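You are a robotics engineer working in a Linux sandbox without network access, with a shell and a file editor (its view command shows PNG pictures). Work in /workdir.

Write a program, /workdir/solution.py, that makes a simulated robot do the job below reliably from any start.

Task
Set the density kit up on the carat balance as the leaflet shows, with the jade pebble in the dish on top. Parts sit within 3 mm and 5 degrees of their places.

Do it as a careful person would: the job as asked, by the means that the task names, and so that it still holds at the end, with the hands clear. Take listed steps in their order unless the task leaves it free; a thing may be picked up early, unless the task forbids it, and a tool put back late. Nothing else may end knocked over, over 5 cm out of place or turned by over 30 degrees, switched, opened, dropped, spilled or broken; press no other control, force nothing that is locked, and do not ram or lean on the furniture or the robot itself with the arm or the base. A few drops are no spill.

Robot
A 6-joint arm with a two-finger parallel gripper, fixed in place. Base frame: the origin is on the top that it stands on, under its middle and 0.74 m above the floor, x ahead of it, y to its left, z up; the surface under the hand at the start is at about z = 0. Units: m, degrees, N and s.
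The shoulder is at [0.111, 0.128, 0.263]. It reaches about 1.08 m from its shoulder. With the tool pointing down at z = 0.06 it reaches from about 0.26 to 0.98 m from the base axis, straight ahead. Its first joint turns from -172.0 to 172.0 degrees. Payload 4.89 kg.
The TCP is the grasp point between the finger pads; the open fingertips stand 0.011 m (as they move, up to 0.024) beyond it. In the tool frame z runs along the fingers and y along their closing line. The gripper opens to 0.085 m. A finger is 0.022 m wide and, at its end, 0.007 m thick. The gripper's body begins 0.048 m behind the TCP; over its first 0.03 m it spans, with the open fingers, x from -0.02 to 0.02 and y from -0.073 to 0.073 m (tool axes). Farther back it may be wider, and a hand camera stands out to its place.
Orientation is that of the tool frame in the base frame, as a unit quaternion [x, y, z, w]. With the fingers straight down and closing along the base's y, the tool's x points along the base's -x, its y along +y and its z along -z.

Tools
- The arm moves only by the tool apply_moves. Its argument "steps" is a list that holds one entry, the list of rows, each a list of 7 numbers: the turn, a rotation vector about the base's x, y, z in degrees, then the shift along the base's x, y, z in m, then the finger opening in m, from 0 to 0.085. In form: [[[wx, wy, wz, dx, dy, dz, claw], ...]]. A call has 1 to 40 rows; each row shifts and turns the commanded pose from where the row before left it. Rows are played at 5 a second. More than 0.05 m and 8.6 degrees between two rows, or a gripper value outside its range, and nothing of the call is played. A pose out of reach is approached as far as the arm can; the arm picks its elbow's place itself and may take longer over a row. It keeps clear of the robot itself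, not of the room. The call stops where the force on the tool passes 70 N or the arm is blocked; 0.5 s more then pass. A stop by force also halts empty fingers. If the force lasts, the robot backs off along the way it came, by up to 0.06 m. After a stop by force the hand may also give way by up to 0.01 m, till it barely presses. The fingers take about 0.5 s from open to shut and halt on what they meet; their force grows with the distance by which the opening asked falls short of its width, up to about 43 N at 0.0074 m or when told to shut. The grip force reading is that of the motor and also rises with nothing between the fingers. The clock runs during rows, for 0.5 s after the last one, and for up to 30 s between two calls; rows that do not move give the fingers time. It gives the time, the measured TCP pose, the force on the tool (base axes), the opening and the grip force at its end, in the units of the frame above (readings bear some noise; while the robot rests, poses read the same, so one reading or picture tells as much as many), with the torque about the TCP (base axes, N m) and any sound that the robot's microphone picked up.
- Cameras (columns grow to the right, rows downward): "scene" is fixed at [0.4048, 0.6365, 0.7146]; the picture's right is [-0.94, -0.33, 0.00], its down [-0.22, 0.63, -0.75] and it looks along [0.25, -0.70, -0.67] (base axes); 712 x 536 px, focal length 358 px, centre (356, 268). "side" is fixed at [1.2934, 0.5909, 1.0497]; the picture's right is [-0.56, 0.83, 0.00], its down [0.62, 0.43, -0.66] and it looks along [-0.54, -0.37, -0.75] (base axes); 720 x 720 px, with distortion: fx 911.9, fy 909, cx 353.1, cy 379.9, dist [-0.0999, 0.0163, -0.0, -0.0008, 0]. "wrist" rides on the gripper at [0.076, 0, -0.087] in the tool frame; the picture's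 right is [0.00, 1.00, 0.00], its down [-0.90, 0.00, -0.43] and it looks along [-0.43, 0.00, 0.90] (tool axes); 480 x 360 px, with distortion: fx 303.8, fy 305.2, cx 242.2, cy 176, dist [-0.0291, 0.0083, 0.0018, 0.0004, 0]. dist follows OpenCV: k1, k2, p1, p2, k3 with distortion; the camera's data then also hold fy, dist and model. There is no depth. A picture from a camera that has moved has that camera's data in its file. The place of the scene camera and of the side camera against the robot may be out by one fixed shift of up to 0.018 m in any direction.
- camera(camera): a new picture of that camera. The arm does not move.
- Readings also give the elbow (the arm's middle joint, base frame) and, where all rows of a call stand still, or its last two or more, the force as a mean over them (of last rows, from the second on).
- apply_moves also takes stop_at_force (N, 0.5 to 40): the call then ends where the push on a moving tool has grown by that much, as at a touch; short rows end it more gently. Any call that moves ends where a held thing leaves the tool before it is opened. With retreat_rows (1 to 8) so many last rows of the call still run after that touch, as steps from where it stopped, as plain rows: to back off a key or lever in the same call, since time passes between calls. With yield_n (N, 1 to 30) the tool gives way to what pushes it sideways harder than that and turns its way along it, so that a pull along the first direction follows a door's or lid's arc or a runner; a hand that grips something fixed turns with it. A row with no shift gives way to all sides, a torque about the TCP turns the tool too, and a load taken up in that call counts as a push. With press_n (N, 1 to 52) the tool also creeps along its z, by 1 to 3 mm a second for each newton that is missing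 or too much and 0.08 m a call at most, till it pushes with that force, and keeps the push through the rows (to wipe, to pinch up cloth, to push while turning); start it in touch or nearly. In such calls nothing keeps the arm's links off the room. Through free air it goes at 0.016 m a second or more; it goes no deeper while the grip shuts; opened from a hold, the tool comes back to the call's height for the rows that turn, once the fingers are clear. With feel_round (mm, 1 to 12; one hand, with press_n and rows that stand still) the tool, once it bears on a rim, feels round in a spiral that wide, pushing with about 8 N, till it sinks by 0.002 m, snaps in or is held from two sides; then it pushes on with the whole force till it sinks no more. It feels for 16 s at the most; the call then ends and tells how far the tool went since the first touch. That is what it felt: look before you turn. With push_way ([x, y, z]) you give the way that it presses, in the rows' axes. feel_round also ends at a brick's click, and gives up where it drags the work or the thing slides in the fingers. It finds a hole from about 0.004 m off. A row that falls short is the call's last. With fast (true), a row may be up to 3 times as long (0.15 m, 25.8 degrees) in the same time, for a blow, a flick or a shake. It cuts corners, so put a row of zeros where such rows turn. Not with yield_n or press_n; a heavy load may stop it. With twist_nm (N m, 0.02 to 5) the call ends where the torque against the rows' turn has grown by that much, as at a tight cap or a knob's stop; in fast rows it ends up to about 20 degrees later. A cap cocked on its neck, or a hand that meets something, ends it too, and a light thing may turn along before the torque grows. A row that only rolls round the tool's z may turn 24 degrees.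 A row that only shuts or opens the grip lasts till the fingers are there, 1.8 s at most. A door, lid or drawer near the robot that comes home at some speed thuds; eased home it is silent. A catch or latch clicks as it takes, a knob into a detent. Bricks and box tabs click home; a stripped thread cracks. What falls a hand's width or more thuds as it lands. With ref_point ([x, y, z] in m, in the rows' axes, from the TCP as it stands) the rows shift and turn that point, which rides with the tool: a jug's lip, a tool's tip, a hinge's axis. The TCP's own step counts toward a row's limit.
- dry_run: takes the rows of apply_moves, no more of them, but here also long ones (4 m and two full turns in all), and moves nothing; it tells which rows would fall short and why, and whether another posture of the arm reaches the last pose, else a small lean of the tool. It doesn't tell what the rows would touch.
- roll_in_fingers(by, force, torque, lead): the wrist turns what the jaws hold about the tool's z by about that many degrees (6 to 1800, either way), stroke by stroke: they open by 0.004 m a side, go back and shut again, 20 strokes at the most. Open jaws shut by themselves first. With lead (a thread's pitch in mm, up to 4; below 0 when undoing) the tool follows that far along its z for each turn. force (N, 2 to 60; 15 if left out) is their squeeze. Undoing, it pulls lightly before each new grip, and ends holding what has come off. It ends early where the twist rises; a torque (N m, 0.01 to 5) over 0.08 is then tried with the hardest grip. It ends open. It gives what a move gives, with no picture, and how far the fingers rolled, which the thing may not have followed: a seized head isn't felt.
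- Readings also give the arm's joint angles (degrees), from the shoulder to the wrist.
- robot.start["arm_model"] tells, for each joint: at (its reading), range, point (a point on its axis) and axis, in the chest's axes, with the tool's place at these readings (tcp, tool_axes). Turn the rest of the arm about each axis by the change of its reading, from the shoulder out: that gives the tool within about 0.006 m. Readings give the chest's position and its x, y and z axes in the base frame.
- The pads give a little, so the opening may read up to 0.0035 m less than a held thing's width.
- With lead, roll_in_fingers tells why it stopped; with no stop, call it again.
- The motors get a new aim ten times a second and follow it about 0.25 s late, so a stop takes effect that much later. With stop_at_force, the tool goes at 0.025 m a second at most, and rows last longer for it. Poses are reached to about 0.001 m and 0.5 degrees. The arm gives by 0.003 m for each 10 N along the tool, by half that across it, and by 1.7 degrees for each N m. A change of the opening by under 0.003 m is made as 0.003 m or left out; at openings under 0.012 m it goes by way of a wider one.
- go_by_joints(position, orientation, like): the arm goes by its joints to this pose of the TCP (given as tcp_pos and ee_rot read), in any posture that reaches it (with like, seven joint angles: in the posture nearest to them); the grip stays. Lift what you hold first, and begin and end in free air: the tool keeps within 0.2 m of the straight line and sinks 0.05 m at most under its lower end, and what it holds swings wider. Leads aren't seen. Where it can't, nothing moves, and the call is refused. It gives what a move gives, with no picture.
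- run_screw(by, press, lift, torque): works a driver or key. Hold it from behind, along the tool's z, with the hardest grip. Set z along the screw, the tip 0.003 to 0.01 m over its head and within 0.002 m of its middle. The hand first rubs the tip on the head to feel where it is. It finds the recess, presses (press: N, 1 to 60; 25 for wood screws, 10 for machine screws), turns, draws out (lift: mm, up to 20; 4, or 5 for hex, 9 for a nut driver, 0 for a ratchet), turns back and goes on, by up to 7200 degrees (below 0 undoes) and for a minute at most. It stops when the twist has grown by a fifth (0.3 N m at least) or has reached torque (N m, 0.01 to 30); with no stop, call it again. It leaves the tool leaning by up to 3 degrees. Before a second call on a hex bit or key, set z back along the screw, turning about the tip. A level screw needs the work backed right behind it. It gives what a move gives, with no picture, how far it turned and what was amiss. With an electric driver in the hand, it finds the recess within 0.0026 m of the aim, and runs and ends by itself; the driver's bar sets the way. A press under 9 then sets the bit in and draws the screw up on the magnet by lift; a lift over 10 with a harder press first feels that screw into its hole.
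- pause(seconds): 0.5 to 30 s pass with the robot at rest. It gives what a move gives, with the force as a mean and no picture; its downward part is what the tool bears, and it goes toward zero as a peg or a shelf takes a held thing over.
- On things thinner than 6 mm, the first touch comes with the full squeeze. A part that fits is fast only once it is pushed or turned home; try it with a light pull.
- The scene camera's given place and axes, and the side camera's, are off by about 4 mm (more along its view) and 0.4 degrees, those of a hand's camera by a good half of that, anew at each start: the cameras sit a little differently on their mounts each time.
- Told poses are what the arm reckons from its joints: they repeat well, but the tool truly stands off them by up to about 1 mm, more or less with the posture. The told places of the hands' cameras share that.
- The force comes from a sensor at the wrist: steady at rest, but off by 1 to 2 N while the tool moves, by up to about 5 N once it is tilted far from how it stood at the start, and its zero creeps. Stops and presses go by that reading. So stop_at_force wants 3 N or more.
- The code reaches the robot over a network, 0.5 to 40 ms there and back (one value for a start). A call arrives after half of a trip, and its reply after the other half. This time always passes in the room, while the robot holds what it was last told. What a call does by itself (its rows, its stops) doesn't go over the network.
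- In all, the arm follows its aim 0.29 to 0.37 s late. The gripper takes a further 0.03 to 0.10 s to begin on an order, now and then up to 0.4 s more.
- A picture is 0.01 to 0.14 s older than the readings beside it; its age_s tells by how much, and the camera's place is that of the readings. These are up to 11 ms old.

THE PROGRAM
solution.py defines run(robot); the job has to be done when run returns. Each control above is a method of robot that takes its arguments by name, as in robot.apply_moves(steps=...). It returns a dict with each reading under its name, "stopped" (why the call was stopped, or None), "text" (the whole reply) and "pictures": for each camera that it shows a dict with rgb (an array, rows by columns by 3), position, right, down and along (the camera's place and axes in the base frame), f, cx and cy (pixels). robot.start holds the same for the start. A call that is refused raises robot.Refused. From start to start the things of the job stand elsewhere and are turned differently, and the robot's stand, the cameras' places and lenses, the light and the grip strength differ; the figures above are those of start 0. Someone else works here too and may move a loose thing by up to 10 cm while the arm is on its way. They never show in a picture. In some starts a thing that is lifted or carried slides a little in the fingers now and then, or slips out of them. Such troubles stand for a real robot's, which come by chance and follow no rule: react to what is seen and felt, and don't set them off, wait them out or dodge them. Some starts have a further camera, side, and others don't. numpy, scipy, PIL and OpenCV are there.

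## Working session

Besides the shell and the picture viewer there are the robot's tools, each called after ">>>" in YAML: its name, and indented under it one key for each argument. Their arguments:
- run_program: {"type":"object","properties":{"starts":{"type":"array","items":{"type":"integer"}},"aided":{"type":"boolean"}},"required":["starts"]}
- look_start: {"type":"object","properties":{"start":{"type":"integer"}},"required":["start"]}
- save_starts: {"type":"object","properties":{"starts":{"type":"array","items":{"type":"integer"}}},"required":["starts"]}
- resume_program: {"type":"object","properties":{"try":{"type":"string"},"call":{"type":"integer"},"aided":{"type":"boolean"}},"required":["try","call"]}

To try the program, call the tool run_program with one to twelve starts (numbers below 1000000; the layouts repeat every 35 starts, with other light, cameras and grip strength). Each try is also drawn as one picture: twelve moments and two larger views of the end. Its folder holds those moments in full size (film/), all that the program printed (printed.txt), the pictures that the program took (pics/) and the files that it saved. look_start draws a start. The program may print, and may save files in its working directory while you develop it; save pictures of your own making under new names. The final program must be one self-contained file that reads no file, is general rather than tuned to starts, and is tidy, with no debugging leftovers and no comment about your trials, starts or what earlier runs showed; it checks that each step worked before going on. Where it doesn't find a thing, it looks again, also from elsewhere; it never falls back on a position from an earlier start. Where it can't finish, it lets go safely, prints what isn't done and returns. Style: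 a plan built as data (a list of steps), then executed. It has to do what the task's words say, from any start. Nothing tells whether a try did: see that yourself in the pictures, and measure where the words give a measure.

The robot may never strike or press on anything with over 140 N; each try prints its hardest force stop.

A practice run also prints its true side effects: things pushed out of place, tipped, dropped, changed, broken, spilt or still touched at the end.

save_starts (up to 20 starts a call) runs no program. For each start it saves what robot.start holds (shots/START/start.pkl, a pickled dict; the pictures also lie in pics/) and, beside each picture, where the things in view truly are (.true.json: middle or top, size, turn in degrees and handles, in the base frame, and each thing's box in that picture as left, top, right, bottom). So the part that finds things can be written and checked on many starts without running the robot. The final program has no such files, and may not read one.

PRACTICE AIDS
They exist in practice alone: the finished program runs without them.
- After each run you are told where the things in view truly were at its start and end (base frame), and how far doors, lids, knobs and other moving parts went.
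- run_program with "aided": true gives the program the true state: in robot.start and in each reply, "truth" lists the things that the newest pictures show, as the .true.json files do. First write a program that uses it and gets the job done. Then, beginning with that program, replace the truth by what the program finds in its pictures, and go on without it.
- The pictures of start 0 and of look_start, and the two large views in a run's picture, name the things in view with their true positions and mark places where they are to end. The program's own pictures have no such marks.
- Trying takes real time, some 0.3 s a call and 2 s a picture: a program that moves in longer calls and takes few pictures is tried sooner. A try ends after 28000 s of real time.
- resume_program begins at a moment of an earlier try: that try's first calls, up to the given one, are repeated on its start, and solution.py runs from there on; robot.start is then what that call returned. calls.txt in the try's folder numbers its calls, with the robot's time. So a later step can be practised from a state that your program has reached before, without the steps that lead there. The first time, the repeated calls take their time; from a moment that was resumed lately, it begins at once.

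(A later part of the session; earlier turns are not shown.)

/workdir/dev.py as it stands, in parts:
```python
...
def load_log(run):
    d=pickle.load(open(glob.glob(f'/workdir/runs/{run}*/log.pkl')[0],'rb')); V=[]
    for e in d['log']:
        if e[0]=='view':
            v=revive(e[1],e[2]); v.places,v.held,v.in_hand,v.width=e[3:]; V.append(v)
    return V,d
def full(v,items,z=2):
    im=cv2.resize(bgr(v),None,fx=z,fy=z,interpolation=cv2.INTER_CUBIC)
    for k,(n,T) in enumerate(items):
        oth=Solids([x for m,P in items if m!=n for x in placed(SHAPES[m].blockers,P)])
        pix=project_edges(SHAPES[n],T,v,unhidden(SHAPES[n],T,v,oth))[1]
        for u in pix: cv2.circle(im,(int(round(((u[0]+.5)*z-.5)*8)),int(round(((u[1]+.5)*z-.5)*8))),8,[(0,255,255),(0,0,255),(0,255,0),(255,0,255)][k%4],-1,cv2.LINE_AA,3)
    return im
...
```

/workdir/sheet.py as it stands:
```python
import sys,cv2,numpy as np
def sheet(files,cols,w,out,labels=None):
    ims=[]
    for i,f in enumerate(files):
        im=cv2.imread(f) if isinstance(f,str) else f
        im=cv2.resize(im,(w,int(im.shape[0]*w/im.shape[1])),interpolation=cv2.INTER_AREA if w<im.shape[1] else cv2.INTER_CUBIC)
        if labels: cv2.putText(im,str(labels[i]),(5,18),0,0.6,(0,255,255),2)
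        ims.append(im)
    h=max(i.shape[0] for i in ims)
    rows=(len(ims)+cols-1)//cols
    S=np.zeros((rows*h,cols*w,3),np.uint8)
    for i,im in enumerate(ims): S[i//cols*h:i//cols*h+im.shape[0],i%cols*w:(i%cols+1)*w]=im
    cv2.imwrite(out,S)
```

>>> run_program:
  starts: [0,1,13,2]

```text
start 0: the program ran to its end; ended at 668 s after 318 calls; force stops 0; side effects: none; picture: runs/014_start0/film.png
truly, at the start (base frame, m): weighing frame middle [0.807, -0.066, 0.072], turned 159.0 degrees; beaker bridge middle [0.806, 0.062, 0.018], turned -136.0 degrees; density cup middle [0.878, 0.182, 0.035], turned -30.0 degrees; basket hanger middle [0.324, 0.176, 0.053], turned 61.0 degrees; weighing dish middle [0.419, 0.089, 0.011], turned 36.0 degrees; jade pebble middle [0.26, -0.017, 0.008], turned -126.0 degrees; leaflet middle [0.522, -0.23, 0.133], turned -176.0 degrees; carat balance middle [0.6, 0.017, 0.04], turned 180.0 degrees; hanger rest middle [0.38, -0.045, 0.056], turned 180.0 degrees
truly, at the end (base frame, m): weighing frame middle [0.6, -0.015, 0.138], turned -180.0 degrees; beaker bridge middle [0.601, -0.015, 0.08], turned -180.0 degrees; density cup middle [0.601, -0.014, 0.128], turned -50.0 degrees; basket hanger middle [0.601, -0.015, 0.162], turned 0.0 degrees; weighing dish middle [0.602, -0.015, 0.218], turned 29.0 degrees; jade pebble middle [0.604, -0.017, 0.228], turned -116.0 degrees; carat balance middle [0.6, 0.017, 0.04], turned -180.0 degrees; leaflet middle [0.522, -0.23, 0.133], turned -176.0 degrees; hanger rest middle [0.38, -0.045, 0.056], turned 180.0 degrees
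the arm stopped short of its aim (stopped in row 6: the held thing left the tool; the commanded pose is now the measured one); trying again
[17|43] trouble frame 
[17|44] event frame slipped [ 0.714 -0.043  0.119]
[39|106] event bridge slid
[62|180] event hanger slid
[63|182] event hanger slid
[66|190] event hanger not in: 0.0008 0.0149 0.2
[77|229] event dish slid
[85|251] event pebble at [ 9.  2. 27.] w0.024 o0.050 lean 45 cost 0.3 regrasp 0.0
The density kit is set up, with the pebble in the dish.

start 1: the program ran to its end; ended at 621 s after 285 calls; force stops 0; side effects: none; picture: runs/014_start1/film.png
truly, at the start (base frame, m): weighing frame middle [0.841, -0.093, 0.072], turned 178.0 degrees; beaker bridge middle [0.782, 0.017, 0.018], turned 73.0 degrees; density cup middle [0.918, 0.003, 0.035], turned -14.0 degrees; basket hanger middle [0.423, 0.123, 0.053], turned -25.0 degrees; weighing dish middle [0.404, 0.031, 0.011], turned 42.0 degrees; jade pebble middle [0.309, 0.104, 0.008], turned 177.0 degrees; leaflet middle [0.697, -0.316, 0.133], turned 177.0 degrees; hanger rest middle [0.38, -0.095, 0.056], turned 180.0 degrees; sample bag middle [0.155, -0.387, 0.01], turned 174.0 degrees
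truly, at the end (base frame, m): weighing frame middle [0.6, -0.065, 0.138], turned 180.0 degrees; beaker bridge middle [0.6, -0.065, 0.08], turned 0.0 degrees; density cup middle [0.6, -0.065, 0.128], turned -24.0 degrees; basket hanger middle [0.6, -0.066, 0.162], turned 0.0 degrees; weighing dish middle [0.6, -0.066, 0.218], turned 45.0 degrees; jade pebble middle [0.596, -0.066, 0.228], turned 171.0 degrees; carat balance middle [0.6, -0.033, 0.04], turned 180.0 degrees; leaflet middle [0.697, -0.316, 0.133], turned 177.0 degrees; hanger rest middle [0.38, -0.095, 0.056], turned 180.0 degrees
[18|44] event frame slid
[29|80] event bridge slid
[53|154] event hanger slid
[74|211] event pebble at [-2.  0. 28.] w0.024 o0.050 lean 15 cost 0.0 regrasp 0.0
The density kit is set up, with the pebble in the dish.

start 13: the program ran to its end; ended at 990 s after 456 calls; force stops 0; side effects: none; picture: runs/014_start13/film.png
truly, at the start (base frame, m): weighing frame middle [0.825, -0.062, 0.072], turned 167.0 degrees; beaker bridge middle [0.778, 0.023, 0.018], turned 108.0 degrees; density cup middle [0.932, 0.117, 0.035], turned 163.0 degrees; basket hanger middle [0.223, -0.183, 0.012], turned -101.0 degrees; weighing dish middle [0.416, 0.107, 0.011], turned 109.0 degrees; jade pebble middle [0.392, -0.027, 0.008], turned -140.0 degrees; hanger rest middle [0.386, -0.217, 0.056], turned 172.0 degrees; carat balance middle [0.6, -0.033, 0.04], turned 180.0 degrees; leaflet middle [0.686, -0.364, 0.133], turned -175.0 degrees
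truly, at the end (base frame, m): weighing frame middle [0.6, -0.065, 0.138], turned -180.0 degrees; beaker bridge middle [0.601, -0.065, 0.08], turned -180.0 degrees; density cup middle [0.601, -0.065, 0.128], turned 133.0 degrees; basket hanger middle [0.792, 0.145, 0.013], turned 58.0 degrees; weighing dish middle [0.416, 0.107, 0.011], turned 109.0 degrees; jade pebble middle [0.392, -0.027, 0.008], turned -140.0 degrees; carat balance middle [0.6, -0.033, 0.04], turned -180.0 degrees
[30|81] event bridge slid
[31|83] event bridge slid
the cup can't be seen in the same place any more; trying again
[39|107] trouble cup 
[62|170] event hanger at [-0. 19. 51.] w0.0055 o0.032 lean 15 cost 1.0 regrasp 93.94462990739864
[65|183] event hanger slid
[66|185] event hanger slid
[71|203] event hanger at [ 0. 19. 54.] w0.0055 o0.032 lean 0 cost 1.0 regrasp 94.41165499754875
the arm stopped short of its aim (stopped in row 5: the held thing left the tool; the commanded pose is now the measured one); trying again
[73|215] trouble hanger 
[73|216] event hanger slipped [0.846 0.036 0.065]
[84|240] event hanger at [ 0. 19. 54.] w0.0055 o0.032 lean 0 cost 1.0 regrasp 94.2569664199375
[87|254] event hanger slid
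[93|274] event hanger at [ 0. 18. 63.] w0.0055 o0.032 lean 45 cost 1.0 regrasp 0.0
[96|288] event hanger slid
[97|290] event hanger slid
[108|318] event hanger at [ 0. 19. 54.] w0.0055 o0.032 lean 0 cost 1.0 regrasp 93.74270728621923
[111|332] event hanger slid
[125|369] event hanger at [ 0. 19. 54.] w0.0055 o0.032 lean 0 cost 1.0 regrasp 94.02718455794512
[128|382] event hanger slid
[142|418] event hanger at [-0. 17. 64.] w0.0055 o0.032 lean 45 cost 1.0 regrasp 0.0
[145|432] event hanger slid
[146|434] event hanger slid
[147|436] event hanger slid
Stopped: row 1 steps farther than a row can; nothing moved.
[149|441] event hanger slid
Not done: put the hanger onto the frame's pins.
Not done: put the dish onto the hanger's pin.
Not done: put the pebble into the dish.

start 2: the program ran to its end; ended at 738 s after 323 calls; force stops 0; side effects: none; picture: runs/014_start2/film.png
truly, at the start (base frame, m): weighing frame middle [0.692, -0.012, 0.072], turned -141.0 degrees; beaker bridge middle [0.894, -0.199, 0.018], turned 93.0 degrees; density cup middle [0.789, -0.059, 0.035], turned -84.0 degrees; basket hanger middle [0.282, 0.098, 0.053], turned -89.0 degrees; weighing dish middle [0.367, 0.158, 0.011], turned 4.0 degrees; jade pebble middle [0.265, 0.125, 0.008], turned -142.0 degrees
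truly, at the end (base frame, m): weighing frame middle [0.5, -0.065, 0.138], turned -180.0 degrees; beaker bridge middle [0.5, -0.065, 0.08], turned -180.0 degrees; density cup middle [0.501, -0.066, 0.128], turned -103.0 degrees; basket hanger middle [0.501, -0.065, 0.162], turned -180.0 degrees; weighing dish middle [0.501, -0.065, 0.218], turned -22.0 degrees; jade pebble middle [0.5, -0.067, 0.228], turned -143.0 degrees; carat balance middle [0.5, -0.033, 0.04], turned -180.0 degrees; leaflet middle [0.413, -0.279, 0.133], turned -180.0 degrees; hanger rest middle [0.28, -0.095, 0.056], turned 180.0 degrees
the arm stopped short of its aim (stopped in row 15: the held thing left the tool; the commanded pose is now the measured one); trying again
[16|41] trouble frame 
[16|42] event frame slipped [ 0.691 -0.011  0.135]
[39|103] event bridge slid
[50|136] event cup slid
[51|138] event cup slid
[65|176] event hanger slid
[82|227] event pebble at [-2.  0. 28.] w0.024 o0.050 lean 15 cost 0.0 regrasp 0.0
[89|253] event pebble at [-2.  0. 28.] w0.024 o0.050 lean 15 cost 0.0 regrasp 0.0
The density kit is set up, with the pebble in the dish.
```

```bash
cd /workdir; grep -E "hanger" runs/014_start13/notes.txt | grep -v "rest" | cut -c1-150 | head -90
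```

```text
[8|19] seek hanger s0.83 n2.6 c1.0 [ 276.2 -191.2   15.2] y-100.9 t94.5
[62|170] locate hanger s0.79 n2.5 c1.0 d[-0.8 -1.3  0.6] r[-0.1 -0.3 -0.1]
[62|170] event hanger at [-0. 19. 51.] w0.0055 o0.032 lean 15 cost 1.0 regrasp 93.94462990739864
[63|173] hover hanger s0.79 n0.7 c0.9 d[-0.   0.4  0.1] r[0.1 0.7 0.1]
[64|175] hover hanger s0.62 n0.6 c0.9 d[-0.2 -0.1  0.3] r[-0.2  0.3 -0.1]
[64|180] gripped hanger w0.008 claw0.0000 f29.8 F[0.4, 0.6, 0.4]
[65|183] in hand hanger s0.42 n0.3 c0.1 d[ 4.8 -0.7  0. ] r[ 0.  -0.  -0.5]
[65|183] in hand? hanger s0.61 n0.5 c0.1 d[ 5.6 -1.4 -2.8] r[ 0.2 -1.2 -0.4]
[65|183] event hanger slid
[66|185] in hand hanger s0.55 n0.5 c0.1 d[ 0.  -0.4 -0. ] r[ 0. -0. -0.]
[66|185] in hand? hanger s0.87 n0.5 c0.8 d[-10.1   1.6  -0. ] r[ 0.1 -0.1  0. ]
[66|185] event hanger slid
[67|187] in hand hanger s0.79 n0.5 c0.8 d[-0.9 -0.1 -0. ] r[-0.   0.   0.3]
[67|187] in hand? hanger s0.81 n0.5 c0.8 d[-0.5 -0.1 -1.1] r[ 0.4 -0.4  0.4]
[71|203] locate hanger s0.76 n2.9 c1.0 d[-0.1  0.3 -0.7] r[ 0.2 -0.5  0.3]
[71|203] event hanger at [ 0. 19. 54.] w0.0055 o0.032 lean 0 cost 1.0 regrasp 94.41165499754875
[72|206] hover hanger s0.87 n0.6 c0.9 d[-0.1  0.   0. ] r[-0.1  0.   0.1]
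[73|208] hover hanger s0.68 n0.3 c0.8 d[-0.1 -0.3  0. ] r[-0.2  0.1 -0. ]
[73|213] gripped hanger w0.008 claw0.0000 f29.8 F[0.0, 0.4, 0.6]
[73|215] trouble hanger 
[73|216] event hanger slipped [0.846 0.036 0.065]
[80|232] seek hanger s0.82 n2.7 c0.9 [866.1  59.8  16.1] y-40.5 t94.5
[84|240] locate hanger s0.75 n2.8 c1.0 d[-0.1 -0.3 -0.4] r[-0.3  0.1 -0. ]
[84|240] event hanger at [ 0. 19. 54.] w0.0055 o0.032 lean 0 cost 1.0 regrasp 94.2569664199375
[85|244] hover hanger s0.88 n0.6 c0.9 d[ 0.3 -0.1  0.1] r[-0. -0. -0.]
[86|246] hover hanger s0.69 n0.3 c0.8 d[ 0.2 -0.1  0. ] r[-0.1 -0.1  0. ]
[86|251] gripped hanger w0.008 claw0.0000 f29.5 F[0.3, 0.6, 0.1]
[87|254] in hand hanger s0.52 n0.1 c0.5 d[-0.2 -0.1  0. ] r[0.  0.  0.2]
[87|254] in hand? hanger s0.66 n0.1 c0.5 d[ 5.3 -0.5 15.6] r[0.  0.4 0.1]
[87|254] event hanger slid
[88|257] in hand hanger s0.66 n0.1 c0.5 d[0. 0. 0.] r[ 0. -0.  0.]
[88|257] in hand? hanger s0.65 n0.1 c0.5 d[ 0.   0.  -0.1] r[ 0. -0.  0.]
[89|259] in hand hanger s0.64 n0.1 c0.5 d[ 0. -0.  0.] r[0. 0. 0.]
[89|259] in hand? hanger s0.64 n0.1 c0.5 d[-0.  -0.   0.2] r[-0.   0.1  0. ]
[93|274] locate hanger s0.73 n2.8 c1.0 d[ 9.6  3.4 -0.3] r[ 0.1 -0.1 -1.5]
[93|274] event hanger at [ 0. 18. 63.] w0.0055 o0.032 lean 45 cost 1.0 regrasp 0.0
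[94|278] hover hanger s0.63 n0.2 c0.5 d[1.2 0.9 0.1] r[-0.2  0.2 -0.1]
[95|280] hover hanger s0.79 n0.8 c0.9 d[ 0.2 -0.2  0.4] r[ 0.  -0.2 -0.1]
[95|285] gripped hanger w0.008 claw0.0000 f30.4 F[-1.8, -1.8, 2.1]
[96|288] in hand hanger s0.54 n0.5 c0.9 d[-1.9  1.3  0. ] r[ 0.  -0.2  0. ]
[96|288] in hand? hanger s0.83 n0.5 c0.9 d[-0.8  0.2  4.3] r[-0.2  1.7 -0.1]
[96|288] event hanger slid
[97|290] in hand hanger s0.45 n0.5 c0.9 d[ 1.4 -0.2  0. ] r[ 0.1 -0.2  0. ]
[97|290] in hand? hanger s0.94 n0.5 c0.9 d[-3.3  0.  -3.5] r[-0.1 -4.2  0. ]
[97|290] event hanger slid
[98|292] in hand hanger s0.93 n0.5 c0.9 d[ 0.  0. -0.] r[-0.  0. -0.]
[98|292] in hand? hanger s0.93 n0.5 c0.9 d[0.1 0.  0.1] r[-0.   0.1 -0. ]
[100|302] locate hanger s0.16 n1.5 c0.0 d[ 5.1  3.  -0.1] r[-0.  -0.  -0.5]
[104|310] seek hanger s0.82 n2.7 c1.0 [901.2  94.9  16.1] y32.6 t94.5
[108|318] locate hanger s0.74 n2.8 c1.0 d[-0.4 -0.5 -1.6] r[-0.6 -0.5  0. ]
[108|318] event hanger at [ 0. 19. 54.] w0.0055 o0.032 lean 0 cost 1.0 regrasp 93.74270728621923
[109|322] hover hanger s0.88 n0.6 c0.9 d[-0.1 -0.1  0. ] r[ 0.1 -0.   0.1]
[110|324] hover hanger s0.72 n0.3 c0.8 d[ 0.1 -0.6 -0. ] r[ 0.1 -0.1  0.2]
[110|329] gripped hanger w0.008 claw0.0000 f30.5 F[0.3, 0.8, 0.9]
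[111|332] in hand hanger s0.44 n0.1 c0.5 d[-1.7 -0.1 -0. ] r[-0.  -0.  -0.1]
[111|332] in hand? hanger s0.66 n0.1 c0.5 d[ 4.3 -0.4 14.1] r[-0.   0.5 -0.2]
[111|332] event hanger slid
[112|335] in hand hanger s0.61 n0.1 c0.5 d[ 0. -0. -0.] r[0. 0. 0.]
[112|335] in hand? hanger s0.62 n0.1 c0.5 d[ 0.   0.  -0.3] r[-0. -0.  0.]
[113|337] in hand hanger s0.61 n0.1 c0.5 d[ 0. -0. -0.] r[ 0. -0.  0.]
[113|337] in hand? hanger s0.61 n0.1 c0.5 d[ 0.  -0.  -0.1] r[ 0. -0. -0.]
[117|353] locate hanger s0.48 n2.5 c0.3 d[-1.2  6.6 -0.1] r[ 0.9  0.7 -0.5]
[121|361] seek hanger s0.76 n2.8 c0.9 [866.5 145.6  16. ] y32.2 t94.5
[125|369] locate hanger s0.74 n2.8 c1.0 d[ 0.1 -0.2 -0.5] r[-0.4 -0.3 -0.1]
[125|369] event hanger at [ 0. 19. 54.] w0.0055 o0.032 lean 0 cost 1.0 regrasp 94.02718455794512
[126|373] hover hanger s0.87 n0.6 c0.9 d[-0.2 -0.1 -0. ] r[ 0.1 -0.   0.1]
[127|375] hover hanger s0.72 n0.3 c0.8 d[-0.4 -0.2  0. ] r[ 0.1 -0.1  0. ]
[127|379] gripped hanger w0.008 claw0.0000 f30.0 F[0.4, 0.9, 0.7]
[128|382] in hand hanger s0.50 n0.2 c0.5 d[-1.5 -0.2 -0. ] r[-0.   0.  -0.2]
[128|382] in hand? hanger s0.60 n0.1 c0.5 d[ 4.1 -0.5 15. ] r[-0.   0.2 -0.4]
[128|382] event hanger slid
[129|385] in hand hanger s0.58 n0.1 c0.5 d[0. 0. 0.] r[0. 0. 0.]
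[129|385] in hand? hanger s0.64 n0.1 c0.5 d[-10.3  -0.4  22.1] r[-0.  -8.9  0. ]
[130|387] in hand hanger s0.60 n0.1 c0.5 d[0. 0. 0.] r[0. 0. 0.]
[130|387] in hand? hanger s0.62 n0.1 c0.5 d[-0.2  0.1  1.6] r[0.  0.3 0.2]
[134|402] locate hanger s0.52 n2.6 c0.4 d[5.7 4.6 0.2] r[ 1.   0.4 -1.8]
[138|410] seek hanger s0.77 n2.8 c1.0 [844.2 174.1  16.2] y30.3 t94.5
[142|418] locate hanger s0.75 n2.9 c0.9 d[ 0.1 -0.3 -1.2] r[-0.5 -0.1 -0.2]
[142|418] event hanger at [-0. 17. 64.] w0.0055 o0.032 lean 45 cost 1.0 regrasp 0.0
[143|422] hover hanger s0.71 n0.4 c0.8 d[-1.   0.1  0.2] r[ 0.1 -0.   0.1]
[144|424] hover hanger s0.64 n0.4 c0.8 d[-0.8  0.2  0.1] r[0.4 0.1 0.1]
[144|429] gripped hanger w0.008 claw0.0000 f29.9 F[-0.2, -0.3, 3.5]
[145|432] in hand hanger s0.38 n0.4 c0.5 d[4.9 0.1 0. ] r[-0.   0.   0.3]
[145|432] in hand? hanger s0.45 n0.3 c0.5 d[ 1.5 -0.3  7.8] r[ 0.2  2.3 -1.2]
[145|432] event hanger slid
[146|434] in hand hanger s0.43 n0.3 c0.5 d[ 2.3 -1.5  0. ] r[-0.   0.   0.5]
[146|434] in hand? hanger s0.56 n0.3 c0.5 d[ 3.4  0.2 -4.8] r[-0.3  5.4 -0.7]
[146|434] event hanger slid
[147|436] in hand hanger s0.51 n0.3 c0.5 d[-0.  -0.1 -0. ] r[-0.  -0.  -0.1]
[147|436] in hand? hanger s0.81 n0.2 c0.5 d[ 5.4  0.3 -2.9] r[-0.3 17.9  1.2]
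```

```bash
cd /workdir && sed -n '10,400p' runs/014_start0/notes.txt | grep -v "in hand " | cut -c1-130
```

```text
[14|30] locate frame s0.81 n1.4 c1.0 d[ 0.1 -0.3  0.7] r[-0.  0.  0.]
[14|30] chosen frame at [-54.  -0. 123.] w0.0078 o0.034 lean 0 cost 0.0
[15|33] hover frame s0.79 n0.7 c1.0 d[-0.  0. -0.] r[ 0.  -0.  -0.1]
[16|35] hover frame s0.80 n0.8 c1.0 d[-0.1  0.1  0. ] r[ 0.  -0.   0.1]
[16|39] gripped frame w0.0082 claw0.0000 f42.5 F[0.0, -0.5, 0.9]
[17|42] in hand? frame s0.88 n0.6 c1.0 d[-0.4  0.3 -0. ] r[-0.6 -0.2 -0.1]
[17|43] trouble frame 
[17|44] event frame slipped [ 0.714 -0.043  0.119]
[21|53] seek frame s0.76 n2.9 c1.0 [759.6 -52.    0.1] y164.1 t0.1
[23|57] locate frame s0.74 n1.4 c1.0 d[0.1 0.  0.3] r[0.1 0.  0.1]
[23|57] chosen frame at [-54.  -0. 123.] w0.0078 o0.034 lean 0 cost 0.0
[24|60] hover frame s0.74 n0.7 c1.0 d[ 0.1 -0.2 -0. ] r[-0.  0. -0.]
[25|62] hover frame s0.77 n0.7 c1.0 d[-0.1 -0.2  0. ] r[-0.  0. -0.]
[25|65] gripped frame w0.0082 claw0.0000 f42.5 F[-0.1, -1.2, 1.1]
[26|68] in hand? frame s0.91 n0.5 c1.0 d[ 0.1  0.1 -0.3] r[-0.2 -0.1  0. ]
[27|70] in hand? frame s0.82 n0.5 c1.0 d[ 0.1  0.1 -0.2] r[-0.1 -0.1  0.1]
[27|70] target balance s0.73 n0.6 c1.0 d[-0.3 -0.1  0. ] r[ 0.  0. -0.]
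[28|72] in hand? frame s0.79 n0.5 c1.0 d[ 0.2  0.1 -0.4] r[-0.1  0.1  0.1]
[29|74] in hand? frame s0.84 n0.5 c1.0 d[ 0.1  0.1 -0.1] r[-0.1 -0.   0. ]
[29|74] target balance s0.72 n0.6 c1.0 d[-0.3  0.2  0. ] r[ 0.  0. -0.]
[29|75] aligned frame d[ 0.1  0.  16.1] r[0.2 0.1 0.2] F[0.47, -0.85, -1.25] None
[29|76] lowered frame d[-0.1 -0.4 -0.3] r[0.1 0.2 0.2] F[0.07, -0.39, 0.64] None
[30|77] in hand? frame s0.83 n0.5 c1.0 d[ 0.1  0.2 -0.1] r[-0.2 -0.   0. ]
[33|87] seated frame s0.73 n2.1 c1.0 [599.8 -15.   66.9] y-180.0 t0.0 [0.3  0.61 0.13]
[35|91] locate bridge s0.60 n1.3 c0.9 d[-0.4 -0.   0.4] r[ 0.   0.  -0.6]
[35|91] chosen bridge at [ 0. 35. 35.] w0.0576 o0.084 lean 0 cost 0.0
[36|94] hover bridge s0.68 n0.6 c0.9 d[-0.2 -0.1  0. ] r[0.  0.  0.2]
[37|96] hover bridge s0.66 n0.6 c0.9 d[-0.3 -0.2 -0. ] r[0.  0.  0.5]
[37|101] gripped bridge w0.0581 claw0.0496 f42.4 F[-0.2, -1.1, 0.6]
[38|104] in hand? bridge s0.68 n0.4 c0.7 d[0.2 0.3 0.1] r[0.  0.8 0.1]
[39|106] in hand? bridge s0.64 n0.4 c0.7 d[0.8 0.2 1.5] r[-0.1  2.6  0.2]
[39|106] event bridge slid
[39|106] target balance s0.74 n0.5 c1.0 d[0.  0.1 0. ] r[-0.  -0.   0.1]
[40|108] in hand? bridge s0.62 n0.4 c0.4 d[-0.2  0.   0.1] r[ 0.  -0.2 -0. ]
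[41|110] in hand? bridge s0.65 n0.4 c0.6 d[-0. -0.  0.] r[ 0.1 -0.  -0.1]
[41|110] target balance s0.73 n0.3 c1.0 d[ 0.  -0.3  0.1] r[ 0. -0. -0.]
[41|116] aligned bridge d[0.4 0.4 9.4] r[0.3 0.2 0.1] F[0.77, -0.9, -1.59] None
[41|117] lowered bridge d[0.3 0.5 0.5] r[0.3 0.2 0.1] F[-0.2, -0.1, 0.2] stopped in row 20:
[42|118] in hand? bridge s0.64 n0.4 c0.3 d[-1.3 -0.   0.4] r[ 0.1 -0.8  0.2]
[45|128] seated bridge s0.60 n1.9 c0.8 [600.2 -14.4  62.7] y-0.1 t0.8 [0.58 0.46 0.75]
[47|132] locate cup s0.73 n2.2 c1.0 d[ 0.1  0.2 -0.4] r[-0.  -0.  -2.7]
[47|132] chosen cup at [-0.  0. 65.] w0.051 o0.077 lean 0 cost 0.0
[48|135] hover cup s0.84 n1.1 c1.0 d[0. 0. 0.] r[-0.  0.  0.]
[49|137] hover cup s0.77 n1.1 c1.0 d[ 0.3 -0.1 -0. ] r[-0. -0. -0.]
[49|141] gripped cup w0.0507 claw0.0480 f15.9 F[0.5, 0.0, 0.1]
[50|144] in hand? cup s0.91 n0.7 c1.0 d[ 0.   0.1 -0. ] r[-0.1 -0.2  0. ]
[51|146] in hand? cup s0.87 n0.8 c1.0 d[-0.1  0.   0.1] r[-0.1 -0.2 -0. ]
[51|146] target bridge s0.62 n0.6 c0.5 d[-0.4 -0.2 -0. ] r[ 0. -0. -0.]
[52|148] in hand? cup s0.79 n0.7 c1.0 d[-0.2  0.1  0.1] r[-0.  -0.3  0. ]
[53|150] in hand? cup s0.82 n0.7 c1.0 d[-0.3 -0.   0.2] r[ 0.  -0.3  0. ]
[53|150] target bridge s0.59 n0.4 c0.7 d[-0.1 -0.2 -0. ] r[ 0.  0. -0.]
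[53|152] aligned cup d[-0.3  0.1  8.1] r[-0.1 -0.1 -0.2] F[0.14, -0.12, -0.78] None
[53|153] lowered cup d[-0.2  0.2  0.5] r[-0.1 -0.1 -0.2] F[0.23, -0.74, -0.12] None
[54|154] in hand? cup s0.82 n0.7 c1.0 d[-0.4 -0.   0.2] r[ 0.1 -0.4  0. ]
[57|164] seated cup s0.66 n3.2 c1.0 [600.2 -14.   93.8] y-15.1 t0.3 [0.97 0.54 0.64]
[59|168] locate hanger s0.86 n1.3 c1.0 d[-0.5  0.2  0.2] r[ 0.   0.  -0.1]
[59|168] chosen hanger at [  0.   0. 109.] w0.0176 o0.044 lean 0 cost 0.0
[60|171] hover hanger s0.82 n0.5 c0.9 d[-0.1 -0.6 -0. ] r[0.  0.  0.3]
[61|173] hover hanger s0.82 n0.5 c0.9 d[ 0.1 -0.5 -0. ] r[-0.   0.   0.3]
[61|177] gripped hanger w0.018 claw0.0096 f32.4 F[0.8, -0.8, 0.0]
[62|180] in hand? hanger s0.84 n0.2 c0.6 d[ 2.8  0.1 -1.4] r[-0.   1.3  0.3]
[62|180] event hanger slid
[63|182] in hand? hanger s0.69 n0.3 c0.9 d[0.7 0.6 2.2] r[-0.3 -1.3  0.1]
[63|182] event hanger slid
[63|182] target frame s0.55 n0.1 c1.0 d[-0.6 -0.3 -0. ] r[-0. -0.  0.]
[64|184] in hand? hanger s0.70 n0.3 c0.8 d[-0.6  0.1  0.4] r[-0.1  0.  -0. ]
[65|186] in hand? hanger s0.68 n0.3 c0.8 d[-0.4 -0.1  0.2] r[ 0.1 -0.1 -0. ]
[65|186] target frame s0.76 n0.0 c1.0 d[-0.4 -0.1 -0. ] r[ 0. -0.  0.]
[65|187] aligned hanger d[ 0.2  0.4 16.8] r[-0.  -0.2  0.2] F[0.43, -0.4, -0.77] None
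[65|188] lowered hanger d[ 0.6  0.2 15. ] r[-0.  -0.3  0.2] F[0.6, -0.1, 0.1] stopped in row 9: 
[65|189] lowered hanger d[ 0.7  0.2 15. ] r[-0.  -0.3  0.2] F[1.0, -0.1, 0.2] stopped in row 7: 
[66|190] in hand? hanger s0.70 n0.3 c0.9 d[-0.5  0.1  0.3] r[-0.  0. -0.]
[66|190] event hanger not in: 0.0008 0.0149 0.2
[67|193] in hand? hanger s0.66 n0.3 c0.8 d[-0.8  0.   0.6] r[-0.  -0.1 -0. ]
[67|193] target frame s0.72 n0.1 c1.0 d[-0.2 -0.3  0. ] r[ 0. -0.  0.]
[67|196] aligned hanger d[-0.6 -0.1 17.4] r[ 0.  -0.2  0.2] F[0.77, -0.09, -1.1] None
[67|197] lowered hanger d[-1.1 -0.1 13.5] r[0.  0.2 0.1] F[-0.1, -0.4, -1.2] stopped in row 11:
[67|198] lowered hanger d[-1.4  0.3  2.2] r[0.2 0.2 0.1] F[0.4, -0.3, -0.2] stopped in row 25:
[67|199] lowered hanger d[-1.2 -0.1  2.2] r[-0.1  0.   0.1] F[-0.6, -0.4, 0.2] stopped in row 8: 
[68|200] in hand? hanger s0.64 n0.3 c0.9 d[-0.4  0.1  0.2] r[-0.  -0.1  0. ]
[71|210] seated hanger s0.79 n1.9 c1.0 [600.2 -14.8 109.3] y-0.1 t0.3 [0.65 0.45 0.26]
[73|214] locate dish s0.77 n1.2 c1.0 d[-0.4  0.5 -0.4] r[-0.   0.   0.4]
[73|214] chosen dish at [-0.  0. 30.] w0.0458 o0.072 lean 0 cost 0.0
[74|217] hover dish s0.77 n0.6 c1.0 d[-0.2 -0.1  0. ] r[-0. -0. -0.]
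[75|219] hover dish s0.81 n0.6 c1.0 d[-0.2 -0.2 -0. ] r[-0.  0.  0.]
[75|224] gripped dish w0.0452 claw0.0378 f32.8 F[0.7, -0.6, -0.5]
[76|227] in hand? dish s0.76 n0.4 c1.0 d[-0.2 -0.1  0.4] r[ 0.  -0.4 -0. ]
[77|229] in hand? dish s0.85 n0.4 c1.0 d[-0.1 -0.  -1.2] r[ 0.  -0.3 -0. ]
[77|229] event dish slid
[77|229] target hanger s0.69 n0.4 c0.9 d[ 0.2 -0.1  0. ] r[ 0.  -0.   0.1]
[78|231] in hand? dish s0.81 n0.4 c1.0 d[ 0.  0. -0.] r[-0.1  0.  -0. ]
[79|233] in hand? dish s0.82 n0.4 c1.0 d[ 0.  0. -0.] r[-0. -0. -0.]
[79|233] target hanger s0.70 n0.4 c0.9 d[ 0.4 -0.4  0. ] r[ 0.  -0.   0.2]
[79|235] aligned dish d[-0.2 -0.3 10.7] r[-0.1 -0.2  0. ] F[0.64, -0.4, -0.86] None
[79|236] lowered dish d[ 0.9 -0.2  0. ] r[-0.1 -0.2  0. ] F[0.17, -0.1, -0.49] None
[80|237] in hand? dish s0.84 n0.4 c1.0 d[ 0.1 -0.  -0. ] r[-0.  0. -0.]
[83|247] seated dish s0.71 n1.8 c1.0 [601.5 -15.1 207.1] y-15.0 t0.3 [0.83 0.17 0.53]
[85|251] locate pebble s1.00 n1.0 c1.0 d[ 0.1 -0.3 -0.1] r[0.  0.  2.4]
[85|251] event pebble at [ 9.  2. 27.] w0.024 o0.050 lean 45 cost 0.3 regrasp 0.0
[86|255] hover pebble s0.00 n0.0 c1.0 d[0. 0. 0.] r[0. 0. 0.]
[87|257] hover pebble s1.00 n0.5 c1.0 d[-0.7 -0.3  0.1] r[ 0.   0.  18.4]
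[87|260] gripped pebble w0.0224 claw0.0120 f39.4 F[-0.4, -0.7, -1.4]
[92|278] locate pebble s1.00 n1.0 c1.0 d[0.6 0.3 0.1] r[ 0.   0.  -7.3]
[92|278] chosen pebble at [ 0.  0. 28.] w0.024 o0.050 lean 0 cost 0.0
[93|281] hover pebble s1.00 n0.5 c1.0 d[0.2 0.4 0. ] r[ 0.   0.  -4.3]
[94|283] hover pebble s1.00 n0.5 c1.0 d[0.  0.3 0. ] r[ 0.   0.  -1.5]
[94|286] gripped pebble w0.0221 claw0.0120 f34.8 F[0.1, -0.1, 0.2]
[96|291] target dish s0.73 n0.4 c1.0 d[-0.2 -0.2  0. ] r[ 0. -0.  0.]
[98|295] target dish s0.67 n0.2 c1.0 d[ 0.1 -0.1 -0. ] r[ 0. -0.  0.]
[98|296] aligned pebble d[-0.4  0.2  3.5] r[ 0.3 -0.1  0.2] F[0.38, -0.55, -0.68] None
[98|297] lowered pebble d[-0.5  0.4  0.2] r[ 0.3 -0.1  0.2] F[0.12, -0.48, -0.54] None
[102|308] seated pebble s1.00 n1.5 c1.0 [604.9 -16.3 221.1] y52.1 t0.0 [3.65 0.95 0.3 ]
[106|316] seated frame s0.76 n1.0 c1.0 [600.3 -14.7  66.1] y-179.9 t0.0 [0.27 0.18 0.16]
[106|316] seated bridge s0.54 n1.7 c0.6 [600.2 -13.3  63.2] y0.2 t0.9 [1.18 0.92 0.83]
[106|316] seated cup s0.65 n3.4 c1.0 [601.  -13.4  93.8] y-15.1 t0.9 [0.76 0.08 0.53]
[106|316] seated hanger s0.80 n1.9 c1.0 [600.9 -14.9 109.3] y0.1 t0.1 [0.5  1.25 0.1 ]
[106|316] seated dish s0.74 n2.3 c1.0 [601.5 -15.1 207. ] y-15.0 t0.3 [0.82 0.3  0.23]
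[106|316] seated pebble s1.00 n2.0 c1.0 [605.1 -16.2 221.4] y57.9 t0.0 [3.85 1.34 0.33]
```

```bash
cd /workdir && cat > show.py <<'E'
from dev import *
run=sys.argv[1]; V,d=load_log(run); idx=[int(a) for a in sys.argv[2:] if a.lstrip('-').isdigit()]; names=[a for a in sys.argv[2:] if not a.lstrip('-').isdigit()]
ims=[]
for i in idx:
    v=V[i]; nxt=V[min(i+1,len(V)-1)] if i>=0 else v
    it=([(v.held,v.tool@(nxt.in_hand if nxt.held==v.held else v.in_hand))] if v.held else [])+[(n,T) for n,T in v.places.items() if n in names]
    im=full(v,it,2 if len(idx)<=2 else 1) if len(idx)<=2 else cv2.resize(full(v,it,2),(480,360) if len(idx)>4 else (720,540),interpolation=cv2.INTER_AREA)
    cv2.putText(im,str(i),(4,18),0,.6,(255,255,255),2); ims.append(im)
c=2 if len(idx)<=4 else 3
while len(ims)%c: ims.append(ims[0]*0)
cv2.imwrite('v/a.png',np.vstack([np.hstack(ims[i:i+c]) for i in range(0,len(ims),c)]))
E
python3 show.py 014_start13 62 65 66 87 96 98 99 145 147 hanger
```

```text
(no output)
```

View /workdir/v/a.png

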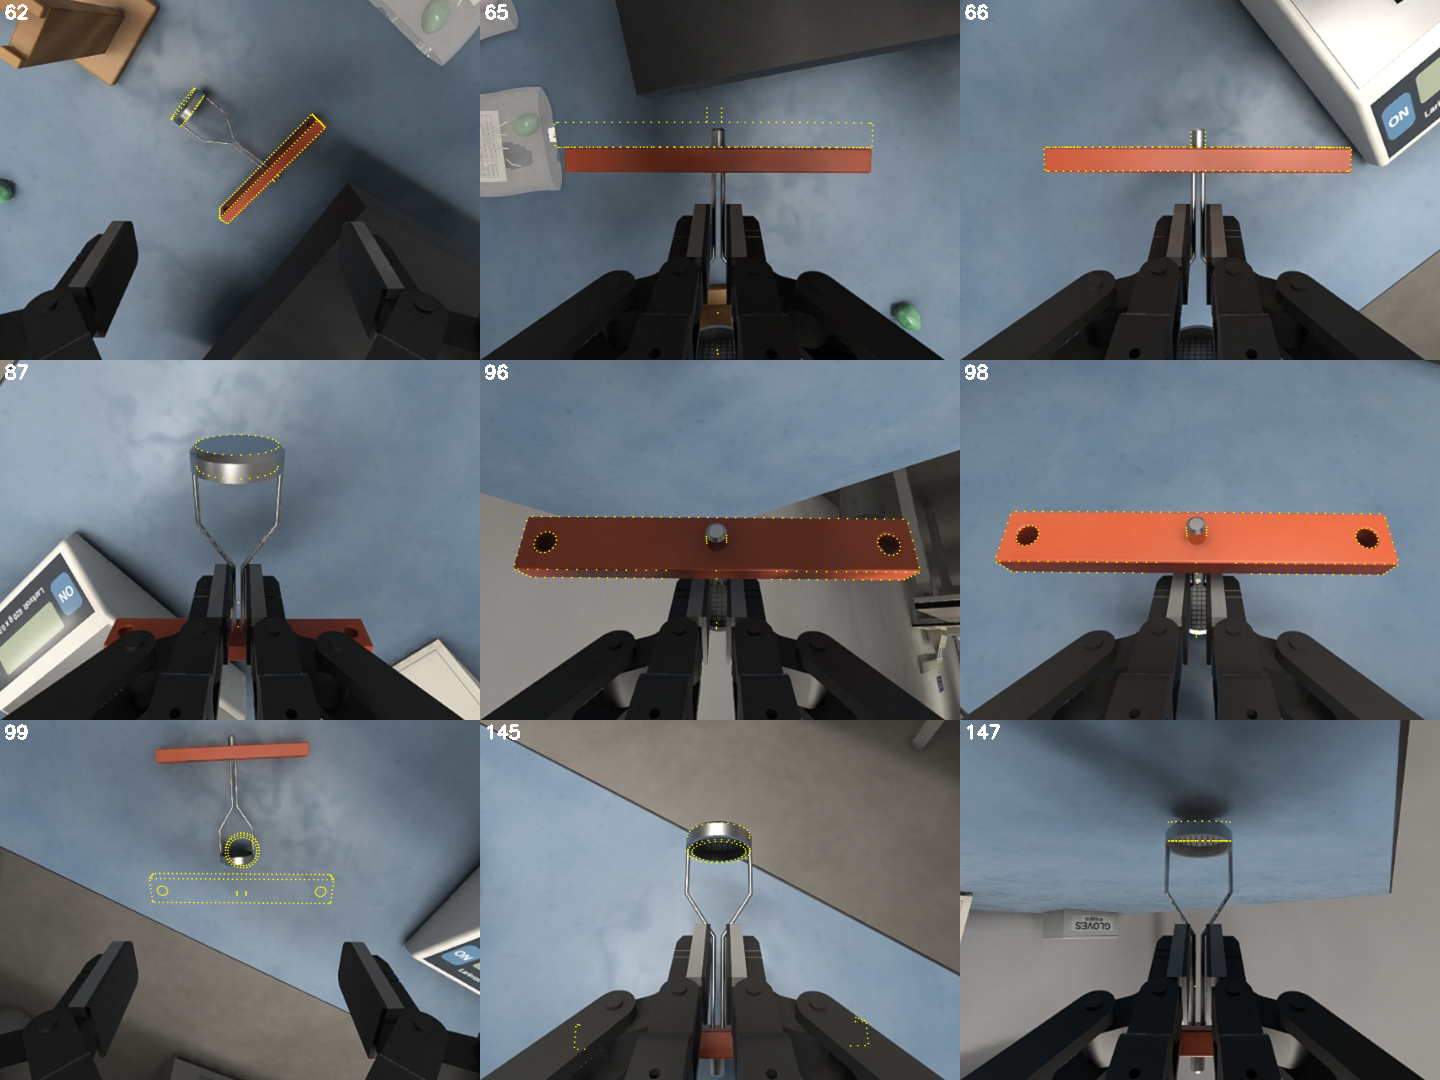

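```bash
cd /workdir && wc -l src/*.py && cat build.sh ed.py
```

```text
  180 src/a_geom.py
   68 src/b_shape.py
  124 src/b_things.py
  161 src/c_arm.py
  240 src/d_vision.py
  142 src/e_search.py
  168 src/f_rig.py
   85 src/g_plan.py
  166 src/h_find.py
   91 src/i_pick.py
  262 src/j_job.py
   25 src/x_arm.py
   60 src/x_collect.py
   43 src/x_debug.py
   24 src/x_dish.py
   28 src/x_survey.py
 1867 total
#!/bin/bash
cd /workdir/src && cat [a-w]_*.py "$@" > ../solution.py
def sub(f,a,b,n=1):
    f='/workdir/src/'+f
    s=open(f).read(); assert a in s,(f,a); open(f,'w').write(s.replace(a,b) if n==0 else s.replace(a,b,n))
```

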